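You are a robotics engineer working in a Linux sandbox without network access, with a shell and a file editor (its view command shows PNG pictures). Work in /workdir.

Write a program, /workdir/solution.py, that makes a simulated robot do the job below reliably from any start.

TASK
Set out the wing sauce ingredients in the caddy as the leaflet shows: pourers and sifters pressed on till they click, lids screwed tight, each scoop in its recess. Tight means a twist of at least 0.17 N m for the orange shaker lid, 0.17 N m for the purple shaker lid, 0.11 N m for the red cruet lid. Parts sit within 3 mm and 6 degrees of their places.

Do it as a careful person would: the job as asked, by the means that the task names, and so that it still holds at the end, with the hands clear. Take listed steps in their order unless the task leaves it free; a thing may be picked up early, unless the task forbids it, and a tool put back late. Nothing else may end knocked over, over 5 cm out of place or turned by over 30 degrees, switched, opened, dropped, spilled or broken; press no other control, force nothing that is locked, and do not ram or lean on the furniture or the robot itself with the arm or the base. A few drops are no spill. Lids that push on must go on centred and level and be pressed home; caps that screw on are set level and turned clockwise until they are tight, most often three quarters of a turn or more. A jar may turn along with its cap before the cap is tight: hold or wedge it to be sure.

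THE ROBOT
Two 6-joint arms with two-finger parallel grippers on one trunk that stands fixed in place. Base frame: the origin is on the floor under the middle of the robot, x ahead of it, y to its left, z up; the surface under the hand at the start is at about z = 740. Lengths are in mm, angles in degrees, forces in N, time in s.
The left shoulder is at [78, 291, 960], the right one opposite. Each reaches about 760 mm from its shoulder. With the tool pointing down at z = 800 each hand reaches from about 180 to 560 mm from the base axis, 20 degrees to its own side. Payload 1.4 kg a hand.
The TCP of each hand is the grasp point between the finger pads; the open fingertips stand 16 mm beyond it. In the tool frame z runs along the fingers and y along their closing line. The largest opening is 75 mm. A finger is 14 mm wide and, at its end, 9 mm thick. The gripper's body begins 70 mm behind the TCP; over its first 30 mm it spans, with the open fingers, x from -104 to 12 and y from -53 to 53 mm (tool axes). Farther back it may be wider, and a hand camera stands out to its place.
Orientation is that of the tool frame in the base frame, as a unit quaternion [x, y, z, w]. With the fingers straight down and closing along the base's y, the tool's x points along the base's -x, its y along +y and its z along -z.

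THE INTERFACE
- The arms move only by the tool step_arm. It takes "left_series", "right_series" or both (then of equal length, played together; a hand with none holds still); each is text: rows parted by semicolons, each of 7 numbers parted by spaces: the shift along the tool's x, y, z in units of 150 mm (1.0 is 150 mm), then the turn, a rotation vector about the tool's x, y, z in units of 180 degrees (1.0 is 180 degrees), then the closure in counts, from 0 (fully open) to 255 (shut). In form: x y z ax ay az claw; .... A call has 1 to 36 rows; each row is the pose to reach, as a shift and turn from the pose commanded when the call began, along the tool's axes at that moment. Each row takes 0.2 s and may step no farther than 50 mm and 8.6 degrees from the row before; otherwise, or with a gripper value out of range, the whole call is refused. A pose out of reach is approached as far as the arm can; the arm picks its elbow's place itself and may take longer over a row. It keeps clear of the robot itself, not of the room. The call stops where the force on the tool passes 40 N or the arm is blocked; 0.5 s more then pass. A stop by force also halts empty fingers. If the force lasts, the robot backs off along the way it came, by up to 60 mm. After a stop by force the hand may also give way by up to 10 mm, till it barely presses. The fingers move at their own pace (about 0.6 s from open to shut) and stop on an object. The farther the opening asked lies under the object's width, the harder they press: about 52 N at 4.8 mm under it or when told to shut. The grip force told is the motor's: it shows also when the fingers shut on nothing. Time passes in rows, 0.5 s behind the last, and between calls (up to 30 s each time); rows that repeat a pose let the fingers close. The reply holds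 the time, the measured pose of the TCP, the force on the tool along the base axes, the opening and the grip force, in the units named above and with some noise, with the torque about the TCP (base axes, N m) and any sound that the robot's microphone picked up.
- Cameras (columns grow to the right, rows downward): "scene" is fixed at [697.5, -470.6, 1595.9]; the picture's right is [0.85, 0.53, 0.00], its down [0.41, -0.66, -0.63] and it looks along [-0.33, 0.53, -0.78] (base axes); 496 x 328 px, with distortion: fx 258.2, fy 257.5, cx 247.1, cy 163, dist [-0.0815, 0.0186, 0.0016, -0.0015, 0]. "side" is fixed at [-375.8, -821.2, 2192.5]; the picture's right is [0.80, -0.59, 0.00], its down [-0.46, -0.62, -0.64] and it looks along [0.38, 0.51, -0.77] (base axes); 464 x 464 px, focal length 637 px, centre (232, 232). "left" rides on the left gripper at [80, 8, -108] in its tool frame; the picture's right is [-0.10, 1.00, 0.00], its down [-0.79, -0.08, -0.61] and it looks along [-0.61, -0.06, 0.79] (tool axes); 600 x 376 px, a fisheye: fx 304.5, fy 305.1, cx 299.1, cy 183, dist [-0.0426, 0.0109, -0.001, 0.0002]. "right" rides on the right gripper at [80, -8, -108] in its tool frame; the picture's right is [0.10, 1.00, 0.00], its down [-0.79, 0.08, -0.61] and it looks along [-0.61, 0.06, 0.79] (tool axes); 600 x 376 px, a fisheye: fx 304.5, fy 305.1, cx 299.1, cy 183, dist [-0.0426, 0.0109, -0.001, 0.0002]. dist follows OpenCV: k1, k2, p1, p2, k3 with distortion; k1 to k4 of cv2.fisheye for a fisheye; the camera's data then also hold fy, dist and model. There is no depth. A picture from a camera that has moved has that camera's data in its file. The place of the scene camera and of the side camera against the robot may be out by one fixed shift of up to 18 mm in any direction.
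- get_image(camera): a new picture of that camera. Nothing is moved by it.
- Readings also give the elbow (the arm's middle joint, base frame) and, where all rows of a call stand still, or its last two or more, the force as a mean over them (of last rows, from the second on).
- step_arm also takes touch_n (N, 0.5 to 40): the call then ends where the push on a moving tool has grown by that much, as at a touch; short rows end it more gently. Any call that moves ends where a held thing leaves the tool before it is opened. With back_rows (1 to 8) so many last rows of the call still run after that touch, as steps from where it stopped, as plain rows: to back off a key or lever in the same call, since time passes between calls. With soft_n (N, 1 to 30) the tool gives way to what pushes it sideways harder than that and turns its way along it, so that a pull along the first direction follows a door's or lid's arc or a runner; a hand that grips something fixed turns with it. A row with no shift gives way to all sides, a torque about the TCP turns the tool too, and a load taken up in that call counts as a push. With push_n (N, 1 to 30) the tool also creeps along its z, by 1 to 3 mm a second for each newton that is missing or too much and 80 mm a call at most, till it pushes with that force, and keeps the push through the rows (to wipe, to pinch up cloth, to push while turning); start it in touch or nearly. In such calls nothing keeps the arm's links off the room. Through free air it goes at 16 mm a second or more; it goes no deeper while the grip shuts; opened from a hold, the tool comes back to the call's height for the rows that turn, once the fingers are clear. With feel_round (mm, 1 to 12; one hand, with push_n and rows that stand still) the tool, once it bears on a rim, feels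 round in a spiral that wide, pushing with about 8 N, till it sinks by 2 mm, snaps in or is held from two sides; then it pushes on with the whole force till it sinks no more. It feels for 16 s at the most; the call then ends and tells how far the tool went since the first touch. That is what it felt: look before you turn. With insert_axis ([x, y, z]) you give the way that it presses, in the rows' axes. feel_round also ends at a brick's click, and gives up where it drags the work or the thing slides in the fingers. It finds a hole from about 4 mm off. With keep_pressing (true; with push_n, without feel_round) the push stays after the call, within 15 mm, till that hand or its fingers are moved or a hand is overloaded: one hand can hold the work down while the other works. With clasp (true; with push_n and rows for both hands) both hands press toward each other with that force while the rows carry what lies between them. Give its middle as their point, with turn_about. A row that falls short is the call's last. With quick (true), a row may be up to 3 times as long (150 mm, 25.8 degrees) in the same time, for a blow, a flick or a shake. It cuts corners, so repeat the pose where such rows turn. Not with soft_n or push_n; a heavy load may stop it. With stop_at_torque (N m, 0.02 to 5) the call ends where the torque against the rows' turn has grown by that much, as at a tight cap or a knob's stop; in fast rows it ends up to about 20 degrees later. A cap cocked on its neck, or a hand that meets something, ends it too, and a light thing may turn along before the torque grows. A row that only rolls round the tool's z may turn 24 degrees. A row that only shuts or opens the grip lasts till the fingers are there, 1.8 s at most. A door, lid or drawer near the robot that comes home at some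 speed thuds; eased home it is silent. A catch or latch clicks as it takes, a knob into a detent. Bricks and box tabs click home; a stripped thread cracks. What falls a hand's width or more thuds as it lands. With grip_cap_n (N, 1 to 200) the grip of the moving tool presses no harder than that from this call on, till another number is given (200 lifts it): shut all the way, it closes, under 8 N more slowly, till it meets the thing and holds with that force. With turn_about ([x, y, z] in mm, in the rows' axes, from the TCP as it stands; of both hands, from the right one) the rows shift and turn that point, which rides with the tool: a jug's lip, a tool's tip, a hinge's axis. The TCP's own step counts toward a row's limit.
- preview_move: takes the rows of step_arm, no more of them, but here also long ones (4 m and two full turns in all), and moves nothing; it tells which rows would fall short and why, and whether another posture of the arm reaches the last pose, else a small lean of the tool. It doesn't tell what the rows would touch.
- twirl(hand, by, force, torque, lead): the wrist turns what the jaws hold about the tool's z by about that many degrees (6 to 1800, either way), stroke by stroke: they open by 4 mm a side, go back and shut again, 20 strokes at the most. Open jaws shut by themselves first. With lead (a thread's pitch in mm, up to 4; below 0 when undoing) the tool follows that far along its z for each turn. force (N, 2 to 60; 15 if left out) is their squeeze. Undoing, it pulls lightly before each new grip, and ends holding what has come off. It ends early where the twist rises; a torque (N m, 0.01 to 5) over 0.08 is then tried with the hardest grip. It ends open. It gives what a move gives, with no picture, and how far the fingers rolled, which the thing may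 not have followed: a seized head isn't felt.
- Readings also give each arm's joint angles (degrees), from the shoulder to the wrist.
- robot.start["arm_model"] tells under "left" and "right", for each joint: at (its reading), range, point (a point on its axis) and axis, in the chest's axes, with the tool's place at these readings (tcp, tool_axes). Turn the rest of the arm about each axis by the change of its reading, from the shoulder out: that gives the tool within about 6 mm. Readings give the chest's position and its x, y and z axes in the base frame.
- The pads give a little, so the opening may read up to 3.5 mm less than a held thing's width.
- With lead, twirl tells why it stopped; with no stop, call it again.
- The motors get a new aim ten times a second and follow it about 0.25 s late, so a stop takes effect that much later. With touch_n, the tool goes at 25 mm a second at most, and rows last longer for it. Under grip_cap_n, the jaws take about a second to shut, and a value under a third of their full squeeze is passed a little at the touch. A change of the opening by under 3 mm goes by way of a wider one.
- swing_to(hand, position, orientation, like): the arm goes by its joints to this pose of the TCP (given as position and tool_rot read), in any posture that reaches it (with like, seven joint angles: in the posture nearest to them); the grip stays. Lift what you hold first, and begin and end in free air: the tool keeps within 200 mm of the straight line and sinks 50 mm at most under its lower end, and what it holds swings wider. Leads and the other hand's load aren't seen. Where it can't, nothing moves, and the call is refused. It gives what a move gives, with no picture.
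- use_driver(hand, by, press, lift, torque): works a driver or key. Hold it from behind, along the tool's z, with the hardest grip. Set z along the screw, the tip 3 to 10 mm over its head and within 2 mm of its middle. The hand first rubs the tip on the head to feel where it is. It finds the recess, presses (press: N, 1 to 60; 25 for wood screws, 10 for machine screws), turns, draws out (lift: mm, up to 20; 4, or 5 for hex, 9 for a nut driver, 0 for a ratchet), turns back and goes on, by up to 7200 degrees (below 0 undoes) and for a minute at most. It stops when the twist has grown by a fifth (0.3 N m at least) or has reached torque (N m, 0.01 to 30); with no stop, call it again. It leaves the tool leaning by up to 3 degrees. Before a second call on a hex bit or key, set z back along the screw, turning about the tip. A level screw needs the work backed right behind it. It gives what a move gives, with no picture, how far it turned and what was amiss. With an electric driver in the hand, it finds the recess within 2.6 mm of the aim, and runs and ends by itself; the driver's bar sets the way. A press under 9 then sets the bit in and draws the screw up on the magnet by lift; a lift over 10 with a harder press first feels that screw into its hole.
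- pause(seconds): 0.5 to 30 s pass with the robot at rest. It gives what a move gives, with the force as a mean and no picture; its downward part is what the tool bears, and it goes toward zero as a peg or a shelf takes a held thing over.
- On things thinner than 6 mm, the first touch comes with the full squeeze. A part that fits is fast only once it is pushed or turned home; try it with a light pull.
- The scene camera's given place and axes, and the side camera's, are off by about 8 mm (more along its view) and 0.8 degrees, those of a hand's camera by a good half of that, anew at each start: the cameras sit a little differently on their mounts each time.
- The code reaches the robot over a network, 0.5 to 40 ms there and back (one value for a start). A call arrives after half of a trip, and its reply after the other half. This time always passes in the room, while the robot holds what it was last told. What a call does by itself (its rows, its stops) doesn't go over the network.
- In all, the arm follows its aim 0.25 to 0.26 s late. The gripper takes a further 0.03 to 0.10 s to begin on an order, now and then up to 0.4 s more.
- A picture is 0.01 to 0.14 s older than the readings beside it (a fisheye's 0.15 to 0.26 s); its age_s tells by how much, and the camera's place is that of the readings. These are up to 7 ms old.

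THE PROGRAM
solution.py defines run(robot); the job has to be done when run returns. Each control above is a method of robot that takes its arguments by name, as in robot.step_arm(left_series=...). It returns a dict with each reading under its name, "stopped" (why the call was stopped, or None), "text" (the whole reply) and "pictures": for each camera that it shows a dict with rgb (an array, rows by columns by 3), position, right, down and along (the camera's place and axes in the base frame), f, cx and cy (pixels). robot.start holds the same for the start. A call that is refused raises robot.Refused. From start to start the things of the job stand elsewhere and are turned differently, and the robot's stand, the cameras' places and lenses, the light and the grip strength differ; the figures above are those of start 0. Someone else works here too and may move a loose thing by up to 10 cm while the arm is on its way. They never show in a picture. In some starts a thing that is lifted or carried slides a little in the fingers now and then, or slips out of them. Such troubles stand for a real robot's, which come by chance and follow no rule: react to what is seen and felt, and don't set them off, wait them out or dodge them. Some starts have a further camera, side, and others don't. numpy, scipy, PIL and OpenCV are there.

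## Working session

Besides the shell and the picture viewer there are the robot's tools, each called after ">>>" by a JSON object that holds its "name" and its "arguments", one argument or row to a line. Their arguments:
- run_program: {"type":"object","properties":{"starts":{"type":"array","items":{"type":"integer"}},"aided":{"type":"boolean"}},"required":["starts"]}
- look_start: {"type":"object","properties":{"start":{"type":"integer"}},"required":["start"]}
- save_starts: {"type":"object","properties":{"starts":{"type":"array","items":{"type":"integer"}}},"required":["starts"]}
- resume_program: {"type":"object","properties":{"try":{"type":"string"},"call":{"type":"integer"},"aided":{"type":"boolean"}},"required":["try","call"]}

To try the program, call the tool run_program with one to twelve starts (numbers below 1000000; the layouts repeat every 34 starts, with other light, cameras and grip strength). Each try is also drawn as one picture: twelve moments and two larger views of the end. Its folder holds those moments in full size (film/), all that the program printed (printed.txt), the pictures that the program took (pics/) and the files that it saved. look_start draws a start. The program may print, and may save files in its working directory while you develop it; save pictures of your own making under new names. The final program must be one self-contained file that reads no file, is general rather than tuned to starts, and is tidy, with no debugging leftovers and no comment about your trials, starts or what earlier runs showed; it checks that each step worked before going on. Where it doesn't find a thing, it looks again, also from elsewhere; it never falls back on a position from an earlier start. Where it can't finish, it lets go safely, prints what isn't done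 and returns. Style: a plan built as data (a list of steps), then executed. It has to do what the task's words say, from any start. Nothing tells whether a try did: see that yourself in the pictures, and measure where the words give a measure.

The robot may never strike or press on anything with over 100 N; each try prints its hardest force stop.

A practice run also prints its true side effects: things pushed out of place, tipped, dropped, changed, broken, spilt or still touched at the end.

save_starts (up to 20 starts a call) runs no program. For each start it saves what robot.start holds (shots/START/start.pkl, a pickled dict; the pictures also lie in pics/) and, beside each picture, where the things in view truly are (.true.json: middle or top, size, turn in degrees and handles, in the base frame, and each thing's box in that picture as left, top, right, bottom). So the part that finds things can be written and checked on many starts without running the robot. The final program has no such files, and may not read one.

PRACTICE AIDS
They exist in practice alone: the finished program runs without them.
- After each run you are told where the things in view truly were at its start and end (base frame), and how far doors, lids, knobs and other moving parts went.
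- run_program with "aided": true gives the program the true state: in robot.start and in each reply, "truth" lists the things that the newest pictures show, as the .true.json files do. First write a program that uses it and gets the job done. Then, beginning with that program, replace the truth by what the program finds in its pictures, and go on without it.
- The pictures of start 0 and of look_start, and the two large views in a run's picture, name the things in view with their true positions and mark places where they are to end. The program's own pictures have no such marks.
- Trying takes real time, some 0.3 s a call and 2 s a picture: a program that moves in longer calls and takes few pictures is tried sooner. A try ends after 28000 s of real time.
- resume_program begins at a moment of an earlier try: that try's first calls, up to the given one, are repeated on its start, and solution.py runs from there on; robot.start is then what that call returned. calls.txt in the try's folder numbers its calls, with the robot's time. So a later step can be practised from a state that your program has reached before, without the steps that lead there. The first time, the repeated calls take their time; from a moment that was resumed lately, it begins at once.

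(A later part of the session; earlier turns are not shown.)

```bash
cd /workdir; ls -la . src dev tools; wc -l src/*.py
```

```text
.:
total 188
drwxr-xr-x 10 agent agent  4096 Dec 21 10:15 .
drwxr-xr-x 22 root  root   4096 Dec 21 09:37 ..
-rw-r--r--  1 agent agent   452 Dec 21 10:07 build.py
drwxr-xr-x  4 agent agent  4096 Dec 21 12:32 dev
-rw-r--r--  1 agent agent  1053 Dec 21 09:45 kin.py
-rw-r--r--  1 agent agent 64692 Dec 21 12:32 lib.py
-rwxr-xr-x  1 agent agent   175 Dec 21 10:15 mk.sh
drwxr-xr-x  2 agent agent  4096 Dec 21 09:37 pics
drwxr-xr-x 32 agent agent  4096 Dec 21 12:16 runs
drwxr-xr-x 36 agent agent  4096 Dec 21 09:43 shots
-rw-r--r--  1 agent agent 61868 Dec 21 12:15 solution.py
drwxr-xr-x  2 agent agent  4096 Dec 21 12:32 src
drwxr-xr-x  3 agent agent  4096 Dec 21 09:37 start0
drwxr-xr-x  2 agent agent  4096 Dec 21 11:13 tools
drwxr-xr-x  2 agent agent  4096 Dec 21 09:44 view

dev:
total 176
drwxr-xr-x  4 agent agent  4096 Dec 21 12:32 .
drwxr-xr-x 10 agent agent  4096 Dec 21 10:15 ..
-rw-r--r--  1 agent agent  7835 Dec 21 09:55 C14.pkl
-rw-r--r--  1 agent agent   278 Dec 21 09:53 F.pkl
drwxr-xr-x  2 agent agent  4096 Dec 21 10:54 __pycache__
-rw-r--r--  1 agent agent  6882 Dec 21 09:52 base.py
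-rw-r--r--  1 agent agent  2241 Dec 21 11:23 bundle.py
-rw-r--r--  1 agent agent  4672 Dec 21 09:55 caddyfit.py
-rw-r--r--  1 agent agent  2387 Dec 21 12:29 colours.py
-rw-r--r--  1 agent agent  1936 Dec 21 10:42 d.py
-rw-r--r--  1 agent agent  1904 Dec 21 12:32 det.py
-rw-r--r--  1 agent agent  1983 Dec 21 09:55 errfit.py
-rw-r--r--  1 agent agent  2781 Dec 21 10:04 errfit2.py
-rw-r--r--  1 agent agent  3119 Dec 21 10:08 fingers.py
-rw-r--r--  1 agent agent   675 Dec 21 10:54 rec.py
drwxr-xr-x  2 agent agent  4096 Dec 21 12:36 rooms
-rw-r--r--  1 agent agent 30241 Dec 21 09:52 sfm.pkl
-rw-r--r--  1 agent agent  3055 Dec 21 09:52 sfm.py
-rw-r--r--  1 agent agent  1543 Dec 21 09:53 sfm2.py
-rw-r--r--  1 agent agent  4588 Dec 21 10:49 shapefit.py
-rw-r--r--  1 agent agent  1336 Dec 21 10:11 t1.py
-rw-r--r--  1 agent agent  1382 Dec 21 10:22 t2.py
-rw-r--r--  1 agent agent  1689 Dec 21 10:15 x1.py
-rw-r--r--  1 agent agent  1932 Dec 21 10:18 x2.py
-rw-r--r--  1 agent agent  1095 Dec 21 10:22 x3.py
-rw-r--r--  1 agent agent  2082 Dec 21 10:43 x4.py
-rw-r--r--  1 agent agent   324 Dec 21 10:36 x5.py
-rw-r--r--  1 agent agent   233 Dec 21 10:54 x6.py
-rw-r--r--  1 agent agent   404 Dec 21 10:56 x7.py
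-rw-r--r--  1 agent agent  2501 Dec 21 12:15 x8.py
-rw-r--r--  1 agent agent   700 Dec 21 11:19 x9.py
-rw-r--r--  1 agent agent  7760 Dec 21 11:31 x_common.py

src:
total 88
drwxr-xr-x  2 agent agent  4096 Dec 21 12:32 .
drwxr-xr-x 10 agent agent  4096 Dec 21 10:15 ..
-rw-r--r--  1 agent agent  6208 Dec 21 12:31 00_geometry.py
-rw-r--r--  1 agent agent 13578 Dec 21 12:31 01_vision.py
-rw-r--r--  1 agent agent  7357 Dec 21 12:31 02_shapes.py
-rw-r--r--  1 agent agent  5636 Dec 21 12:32 02t_things.py
-rw-r--r--  1 agent agent  7677 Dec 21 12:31 03_calibration.py
-rw-r--r--  1 agent agent  8260 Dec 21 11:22 04_arm.py
-rw-r--r--  1 agent agent  5821 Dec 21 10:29 05_planning.py
-rw-r--r--  1 agent agent 10143 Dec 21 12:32 06_room.py

tools:
total 28
drwxr-xr-x  2 agent agent 4096 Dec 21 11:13 .
drwxr-xr-x 10 agent agent 4096 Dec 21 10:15 ..
-rw-r--r--  1 agent agent  918 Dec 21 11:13 chart.py
-rw-r--r--  1 agent agent  870 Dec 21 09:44 layouts.py
-rw-r--r--  1 agent agent  687 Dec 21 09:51 mont.py
-rw-r--r--  1 agent agent 1452 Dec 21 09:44 plot.py
-rw-r--r--  1 agent agent  275 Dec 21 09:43 up.py
  184 src/00_geometry.py
  262 src/01_vision.py
  141 src/02_shapes.py
  111 src/02t_things.py
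  148 src/03_calibration.py
  168 src/04_arm.py
  108 src/05_planning.py
  200 src/06_room.py
 1322 total
```

```bash
cd /workdir; cat src/00_geometry.py src/01_vision.py
```

```text
"""Sets out the wing sauce caddy as its leaflet shows.

Both arms are first calibrated against the caddy with their hand cameras. Every thing is then
found in the pictures by fitting a model of its edges, and the steps of PLAN are carried out,
each one checked and tried again where it did not work. Lengths are in mm, angles in degrees.
"""
from copy import copy
from dataclasses import dataclass, field, replace

import cv2
import numpy as np
from scipy.fft import fft2, ifft2, next_fast_len
from scipy.sparse.csgraph import dijkstra
from scipy.spatial.transform import Rotation

# ---------------------------------------------------------------------------- geometry

TABLE_Z = 740.0
UP = np.array([0.0, 0.0, 1.0])


def axis_turn(axis, angle):
    """Rotation about x (0), y (1) or z (2); takes arrays of angles too."""
    a = np.radians(angle)
    i, j = (axis + 1) % 3, (axis + 2) % 3
    rot = np.zeros(np.shape(a) + (3, 3))
    rot[..., axis, axis] = 1
    rot[..., i, i] = rot[..., j, j] = np.cos(a)
    rot[..., j, i] = np.sin(a)
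    rot[..., i, j] = -np.sin(a)
    return rot


def rx(angle):
    return axis_turn(0, angle)


def ry(angle):
    return axis_turn(1, angle)


def rz(angle):
    return axis_turn(2, angle)


def turn(vector):
    vector = np.asarray(vector, float)
    flat = Rotation.from_rotvec(np.radians(vector.reshape(-1, 3))).as_matrix()
    return flat.reshape(vector.shape[:-1] + (3, 3))


def turn_vector(rot):
    flat = Rotation.from_matrix(rot.reshape(-1, 3, 3)).as_rotvec(degrees=True)
    return flat.reshape(rot.shape[:-2] + (3,))


def pose(rot=np.eye(3), place=(0.0, 0.0, 0.0)):
    place = np.asarray(place, float)
    out = np.zeros(np.broadcast_shapes(rot.shape[:-2], place.shape[:-1]) + (4, 4))
    out[..., :3, :3], out[..., :3, 3], out[..., 3, 3] = rot, place, 1
    return out


def shift(x, y, z):
    return pose(place=(x, y, z))


def rotate(rot, vector):
    return (rot @ np.asarray(vector, float)[..., None])[..., 0]


def inverse(frame):
    back = np.swapaxes(frame[..., :3, :3], -1, -2)
    return pose(back, -rotate(back, frame[..., :3, 3]))


def apply(frame, points):
    """Points (n x 3, or one) seen through a frame, or through each of many frames."""
    points = np.asarray(points, float)
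    if points.ndim == 1:
        return frame[..., :3, :3] @ points + frame[..., :3, 3]
    return points @ np.swapaxes(frame[..., :3, :3], -1, -2) + frame[..., None, :3, 3]


def twist(frame):
    return np.concatenate([frame[..., :3, 3], turn_vector(frame[..., :3, :3])], -1)


def from_twist(six):
    six = np.asarray(six, float)
    return pose(turn(six[..., 3:]), six[..., :3])


def norm(vector):
    return np.linalg.norm(vector, axis=-1)


def unit(vector):
    return vector / (norm(vector)[..., None] + 1e-12)


def wrap(angle, period=360.0):
    return (angle + period / 2) % period - period / 2


def yaw_of(frame):
    return np.degrees(np.arctan2(frame[..., 1, 0] - frame[..., 0, 1], frame[..., 0, 0] + frame[..., 1, 1]))


def lean_of(frame):
    return np.degrees(np.arccos(np.clip(frame[..., 2, 2], -1, 1)))


def upright(frame):
    return pose(rz(yaw_of(frame)), frame[..., :3, 3])


def between(start, end, count):
    """Poses on the straight way from start (left out) to end."""
    part = np.arange(1, count + 1)[:, None] / count
    swing = turn_vector(start[:3, :3].T @ end[:3, :3])
    return pose(start[:3, :3] @ turn(part * swing), start[:3, 3] + part * (end[:3, 3] - start[:3, 3]))


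# ---------------------------------------------------------------------------- kinematics

SIDE = {"left": 1.0, "right": -1.0}
DOWN = np.diag([-1.0, 1.0, -1.0])
JOINT_LOW = np.array([-148.0, -88.0, 2.0, -88.0, 2.0, -118.0])
JOINT_HIGH = np.array([173.0, 118.0, 175.0, 88.0, 178.0, 118.0])
UPPER_ARM, FOREARM, WRIST, HAND = (0, 0, 264.0), (245.0, 0, 60.0), (0, 0, -74.0), (-44.0, 0, -166.3)


def shoulder(hand):
    return np.array([60.0, 300.0 * SIDE[hand], 960.0])


def forward(hand, q):
    """Tool pose at these joint angles, and the places of shoulder, elbow and both wrist joints."""
    q, side = np.asarray(q, float), SIDE[hand]
    rot = rz(-side * q[..., 0])
    chain = [shoulder(hand) + rot @ [20.0, 0, 0]]
    for angle, link in ((q[..., 1], UPPER_ARM), (q[..., 2] - 90, FOREARM), (q[..., 3] - 90, WRIST)):
        rot = rot @ ry(angle)
        chain.append(chain[-1] + rot @ link)
    rot = rot @ rx(side * (q[..., 4] - 90)) @ rz(side * q[..., 5])
    return pose(rot @ DOWN, chain[-1] + rot @ HAND), np.stack(chain, -2)


def joints_for(hand, tool):
    """Joint angles of a tool pose with the elbow up; NaN where it is too far."""
    side = SIDE[hand]
    wrist = apply(tool, HAND) - shoulder(hand)
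    pan = np.degrees(np.arctan2(wrist[..., 1], wrist[..., 0]))
    rot = rz(-pan) @ tool[..., :3, :3] @ DOWN
    pitch = np.arctan2(rot[..., 0, 2], rot[..., 2, 2])
    out = np.hypot(wrist[..., 0], wrist[..., 1]) - 20 - WRIST[2] * np.sin(pitch)
    up = wrist[..., 2] - WRIST[2] * np.cos(pitch)
    upper, fore = UPPER_ARM[2], np.hypot(FOREARM[0], FOREARM[2])
    cosine = (out ** 2 + up ** 2 - upper ** 2 - fore ** 2) / (2 * upper * fore)
    bend = np.arccos(np.where(np.abs(cosine) <= 1, cosine, np.nan))
    lift = np.degrees(np.arctan2(out, up) - np.arctan2(fore * np.sin(bend), upper + fore * np.cos(bend)))
    elbow = np.degrees(bend + np.arctan2(FOREARM[2], FOREARM[0]))
    sideways = -np.degrees(np.arcsin(np.clip(rot[..., 1, 2], -1, 1)))
    roll = np.degrees(np.arctan2(rot[..., 1, 0], rot[..., 1, 1]))
    return np.stack([-side * pan, lift, elbow, np.degrees(pitch) + 180 - lift - elbow,
                     90 + side * sideways, side * roll], -1)


def tool_pose(place, heading, tilt):
    """The tool with a level closing line, its fingers leaning by tilt toward the heading."""
    return pose(rz(heading) @ ry(-np.asarray(tilt, float)) @ DOWN, place)


def bearing(hand, place):
    away = np.asarray(place)[..., :2] - shoulder(hand)[:2]
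    return np.degrees(np.arctan2(away[..., 1], away[..., 0]))


def nominal_mount(hand):
    """Where a hand's camera is said to be, in the tool's frame."""
    side = SIDE[hand]
    return pose(rz(5.61 * side) @ ry(-37.74) @ rz(90), (79.7, 7.8 * side, -108.3))

# ---------------------------------------------------------------------------- pictures


def sample(image, uv, mode=cv2.INTER_LINEAR):
    """Image values at the pixel places uv (... x 2); zero outside."""
    flat = np.asarray(uv, np.float32).reshape(-1, 2)
    count = len(flat)
    flat = np.concatenate([flat, np.zeros((-count % 1024 or 1024 * (count == 0), 2), np.float32)])
    values = cv2.remap(image, flat.reshape(-1, 1024, 2), None, mode)
    return values.reshape((-1,) + image.shape[2:])[:count].reshape(np.shape(uv)[:-1] + image.shape[2:])


class Shot:
    """One picture of a hand's fisheye camera."""

    def __init__(self, picture, hand, opening=75.0):
        self.hand, self.opening = hand, opening
        self.rgb = picture["rgb"].astype(np.float32)
        self.focal = np.array([picture["f"], picture["fy"]])
        self.centre = np.array([picture["cx"], picture["cy"]])
        self.dist = np.array(picture["dist"], float)
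        axes = Rotation.from_matrix(np.array([picture[k] for k in ("right", "down", "along")], float).T)
        self.camera = pose(axes.as_matrix(), picture["position"])
        self.joints = joints_for(hand, self.camera @ inverse(nominal_mount(hand)))
        rows, columns = np.indices(self.rgb.shape[:2])
        self.lit = np.hypot(columns - self.centre[0], rows - self.centre[1]) < 1.02 * self.focal[0]
        self.lit[:2] = self.lit[-2:] = self.lit[:, :2] = self.lit[:, -2:] = False
        self.clear = self.lit.astype(np.uint8)
        self._slopes = {}

    def project(self, points):
        """Pixels of points given in the camera's frame."""
        radius = np.hypot(points[..., 0], points[..., 1]) + 1e-9
        angle = np.arctan2(radius, points[..., 2])
        bent = angle * (1 + np.polyval(np.r_[self.dist[::-1], 0], np.minimum(angle, 1.6) ** 2))
        return points[..., :2] * (bent / radius)[..., None] * self.focal + self.centre

    def rays(self, uv):
        flat = (np.asarray(uv, float) - self.centre) / self.focal
        angle = bent = norm(flat) + 1e-9
        for _ in range(6):
            angle = bent / (1 + np.polyval(np.r_[self.dist[::-1], 0], angle ** 2))
        return np.concatenate([flat * (np.sin(angle) / bent)[..., None], np.cos(angle)[..., None]], -1)

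    def pixels(self, points):
        """Pixels of points given in the base frame."""
        return self.project((points - self.camera[:3, 3]) @ self.camera[:3, :3])

    def on_plane(self, uv, height):
        """Where the rays of these pixels meet a level plane."""
        rays = self.rays(uv) @ self.camera[:3, :3].T
        return self.camera[:3, 3] + rays * ((height - self.camera[2, 3]) / np.minimum(rays[..., 2], -1e-3))[..., None]

    def quality(self, points, cameras=None):
        """How well points on the table show, from this camera or from others like it; 1 is good."""
        cameras = self.camera if cameras is None else cameras
        seen = apply(inverse(cameras), points)
        clear = sample(cv2.erode(self.clear, np.ones((25, 25), np.uint8)), self.project(seen), cv2.INTER_NEAREST)
        return 300.0 * clear * (cameras[..., 2, 3, None] - points[:, 2]) / norm(seen) ** 2

    def slopes(self, blur):
        """Colour gradients along columns and rows, as parts of the local brightness."""
        if blur not in self._slopes:
            soft = cv2.GaussianBlur(self.rgb, (0, 0), blur)
            level = cv2.GaussianBlur(self.rgb.mean(2), (0, 0), blur + 1)[..., None] + 25
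            self._slopes[blur] = [cv2.Sobel(soft, cv2.CV_32F, dx, 1 - dx, scale=(blur + 0.6) / 8) / level
                                  for dx in (1, 0)]
        return self._slopes[blur]

    def forget(self):
        self._slopes = {}


@dataclass
class Edges:
    """Sample points on a model's edges: place, direction, the way inward, colour step and weight."""
    places: np.ndarray
    along: np.ndarray
    inward: np.ndarray
    step: np.ndarray
    weight: np.ndarray

    def __getitem__(self, chosen):
        return Edges(*(column[chosen] for column in vars(self).values()))

    def __len__(self):
        return len(self.places)

    @staticmethod
    def of(places, along, inward, step=(0, 0, 0), weight=1.0):
        """A step of zero stands for any change of colour."""
        full = [np.broadcast_to(np.asarray(v, float), places.shape) for v in (along, inward, step)]
        return Edges(places, *full[:2], unit(full[2]), np.broadcast_to(weight, len(places)))

    @staticmethod
    def join(parts):
        return Edges(*(np.concatenate(columns) for columns in zip(*(vars(p).values() for p in parts))))


@dataclass
class Fit:
    """A model's pose in the camera's frame and how well the picture bears it out."""
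    frame: np.ndarray
    information: np.ndarray
    support: float
    seen: float
    surprise: float


def edge_pixels(shot, edges, frame):
    """Pixels of the edge points, their inward normals and how they move with the model's twist."""
    uv = shot.project(apply(frame, edges.places))
    tangent = shot.project(apply(frame, edges.places + 0.01 * edges.along)) - uv
    inward = shot.project(apply(frame, edges.places + 0.01 * edges.inward)) - uv
    normal = unit(tangent[:, ::-1] * [1, -1])
    normal *= np.where((normal * inward).sum(1) < 0, -1, 1)[:, None]
    moved = shot.project(apply(frame @ from_twist(0.01 * np.eye(6)), edges.places))
    return uv, normal, (moved - uv).transpose(1, 2, 0) / 0.01


def edge_strength(shot, blur, uv, normal, step):
    """How strongly the picture shows each edge (last but one axis of uv) at these pixels."""
    by_column, by_row = (sample(slope, uv) for slope in shot.slopes(blur))
    nx, ny = normal[:, :1].astype(np.float32), normal[:, 1:].astype(np.float32)
    across, along = by_column * nx + by_row * ny, by_row * nx - by_column * ny
    size = np.sqrt(np.einsum("...k,...k->...", across, across))
    strength = np.where(step.any(1), np.einsum("...nk,nk->...n", across, step.astype(np.float32)), size)
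    return np.maximum(strength - 0.5 * np.sqrt(np.einsum("...k,...k->...", along, along)), 0)


def nearest_edges(shot, uv, normal, step, reach):
    """Offsets along the normals to the best edge within reach, and the strengths there."""
    offsets = np.arange(-reach - 0.5, reach + 0.51, 0.5)
    strength = edge_strength(shot, 0.7, uv + offsets[:, None, None] * normal, normal, step)
    before, here, after = strength[:-2], strength[1:-1], strength[2:]
    peak = (here >= before) & (here > after)
    merit = peak * here / (here + EDGE_STRENGTH) * np.exp(-0.7 * (offsets[1:-1, None] / reach) ** 2)
    best, index = merit.argmax(0), np.arange(len(uv))
    found = merit[best, index] > 0
    offsets = offsets[1:-1][best]
    low, middle, high = edge_strength(shot, 0.7, uv + (offsets + [[-1], [0], [1]])[..., None] * normal, normal, step)
    fine = np.clip(0.5 * (low - high) / np.minimum(low - 2 * middle + high, -1e-6), -0.5, 0.5)
    return offsets + fine, here[best, index] * found


EDGE_STRENGTH = 0.06


def search(shot, edges, frame, root, rng):
    """The twist, within the spread whose root is given, that lays the edges best on the picture's."""
    edges = edges[::1 + len(edges) // 160]
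    uv, normal, motion = edge_pixels(shot, edges, frame)
    motion = (motion @ root).astype(np.float32)
    across = np.einsum("nd,ndk->nk", normal, motion)
    if np.sqrt((across ** 2).sum(1).mean()) < 0.7:
        return np.zeros(6)
    mean, spread, best = np.zeros(6), 1.2 * np.eye(6), np.zeros(6)
    for count in (1500, 700, 500, 400, 300):
        pixels = np.sqrt(((across @ spread) ** 2).sum(1).mean())
        blur = 0.7 if pixels < 3 else 1.5 if pixels < 9 else 2.5
        tries = np.vstack([best, mean + rng.standard_normal((count, 6)) @ spread.T]).astype(np.float32)
        at = (tries @ motion.reshape(-1, 6).T).reshape(len(tries), -1, 2) + uv.astype(np.float32)
        strength = edge_strength(shot, blur, at, normal, edges.step)
        shown = np.where(sample(shot.clear, at, cv2.INTER_NEAREST), strength / (strength + EDGE_STRENGTH), 0.25)
        merit = shown @ edges.weight / edges.weight.sum() - 0.004 * (tries ** 2).sum(1)
        order = np.argsort(-merit)[:count // 25]
        best, mean = tries[order[0]], tries[order[:6]].mean(0)
        spread = np.linalg.cholesky(np.cov(tries[order].T) + 0.1 * spread @ spread.T)
        if pixels < 0.8:
            break
    return root @ best


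def locate(shot, model, frame, sigma, hidden=None):
    """Fits a model, expected at frame (camera's frame) within sigma, to the edges in a picture.

    sigma holds six deviations (shift and turn in the model's axes) or their covariance. model
    gives its edges as seen from an eye; hidden tells which points (camera's frame) are covered.
    """
    covariance = np.diag(np.square(sigma)) if np.ndim(sigma) == 1 else sigma
    prior, root, expected = np.linalg.inv(covariance), np.linalg.cholesky(covariance), frame

    def in_view(at):
        edges = model(inverse(at)[:3, 3])
        points = apply(at, edges.places)
        clear = sample(shot.clear, shot.project(points), cv2.INTER_NEAREST) > 0
        if hidden is not None:
            clear &= ~hidden(points)
        return edges[clear], edges.weight[clear].sum() / max(edges.weight.sum(), 1e-9)

    for stage, reach in enumerate((None, 2.5, 2.0, 1.5, 1.5)):
        edges, seen = in_view(frame)
        if len(edges) < 10:
            return Fit(expected, np.zeros((6, 6)), 0.0, 0.0, 0.0)
        if reach is None:
            frame = frame @ from_twist(search(shot, edges, frame, root, np.random.default_rng(stage)))
            continue
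        uv, normal, motion = edge_pixels(shot, edges, frame)
        slope = np.einsum("nd,ndk->nk", normal, motion)
        offset, strength = nearest_edges(shot, uv, normal, edges.step, reach)
        trust = strength / (strength + EDGE_STRENGTH)
        away, change = twist(inverse(expected) @ frame), np.zeros(6)
        for scale in (reach / 2, 0.7, 0.5, 0.5):
            weight = 2.0 * edges.weight * trust ** 2 / (1 + ((offset - slope @ change) / scale) ** 2)
            information = slope.T @ (slope * weight[:, None])
            change = np.linalg.solve(information + prior, slope.T @ (weight * offset) - prior @ away)
        frame = frame @ from_twist(change)
    agrees = np.minimum(2 * trust, 1) * np.exp(-0.5 * ((offset - slope @ change) / 0.8) ** 2)
    away = twist(inverse(expected) @ frame)
    return Fit(frame, information, float(agrees @ edges.weight / edges.weight.sum()), float(seen),
               float(np.sqrt(away @ prior @ away)))


class Grid:
    """A level raster over the table; its rows go with x, its columns with y."""

    def __init__(self, low, high, pitch):
        self.low, self.pitch = np.array(low, float), pitch
        self.shape = tuple(next_fast_len(int(size)) * 4 for size in np.ceil((high - self.low) / pitch / 4))
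        self.xy = self.low + pitch * np.stack(np.indices(self.shape), -1)

    def view(self, shot, height):
        """The picture as it lies on the plane at this height, and where it shows that plane."""
        coarse = self.xy[::4, ::4] + 1.5 * self.pitch
        uv = shot.pixels(np.concatenate([coarse, np.full(coarse.shape[:2] + (1,), height)], -1))
        uv = cv2.resize(uv.astype(np.float32), self.shape[::-1])
        return cv2.remap(shot.rgb, uv, None, cv2.INTER_LINEAR), cv2.remap(shot.clear, uv, None, cv2.INTER_NEAREST)

    def peaks(self, score, apart, count):
        """Cells of the highest scores, each the best within some distance."""
        size = 2 * int(apart / self.pitch) + 1
        cells = np.argwhere((score >= cv2.dilate(score, np.ones((size, size), np.uint8))) & (score > 0))
        return [tuple(cell) for cell in cells[np.argsort(-score[tuple(cells.T)])[:count]]]


def edge_field(colours, clear, blur):
    """Edges as complex numbers: twice their direction, and a size that saturates."""
    soft, total = cv2.GaussianBlur(colours, (0, 0), 0.7), np.ones((1, 3))
    level = cv2.GaussianBlur(cv2.transform(colours, total / 3), (0, 0), 2) + 25
    down, across = cv2.Sobel(soft, cv2.CV_32F, 0, 1), cv2.Sobel(soft, cv2.CV_32F, 1, 0)
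    real, imaginary = cv2.transform(down * down - across * across, total), cv2.transform(2 * down * across, total)
    scale = cv2.erode(clear, np.ones((5, 5), np.uint8)) / (np.hypot(real, imaginary) + (8 * EDGE_STRENGTH * level) ** 2)
    return cv2.GaussianBlur(real * scale, (0, 0), blur) + 1j * cv2.GaussianBlur(imaginary * scale, (0, 0), blur)


def sweep(shot, edges, grid, height, yaws, blur, count, favour=1.0):
    """The likeliest (score, frame) for a model of level edges that stands on a plane."""
    levels = np.unique(edges.places[:, 2])
    spectra = [fft2(edge_field(*grid.view(shot, height + level), blur)) for level in levels]
    scores = []
    for yaw in yaws:
        cells = np.round(edges.places @ rz(yaw).T / grid.pitch).astype(int)[:, :2] % grid.shape
        inward = edges.inward @ rz(yaw).T
        phase, total = edges.weight * (inward[:, 0] + 1j * inward[:, 1]) ** 2, 0
        for level, spectrum in zip(levels, spectra):
            pattern, chosen = np.zeros(grid.shape, np.complex64), edges.places[:, 2] == level
            np.add.at(pattern, tuple(cells[chosen].T), phase[chosen])
            total = total + spectrum * fft2(pattern).conj()
        scores.append(ifft2(total).real / edges.weight.sum())
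    score, turned = np.max(scores, 0) * favour, np.argmax(scores, 0)
    return [(score[cell], pose(rz(yaws[turned[cell]]), np.r_[grid.xy[cell], height]))
            for cell in grid.peaks(score, 12, count)]
```

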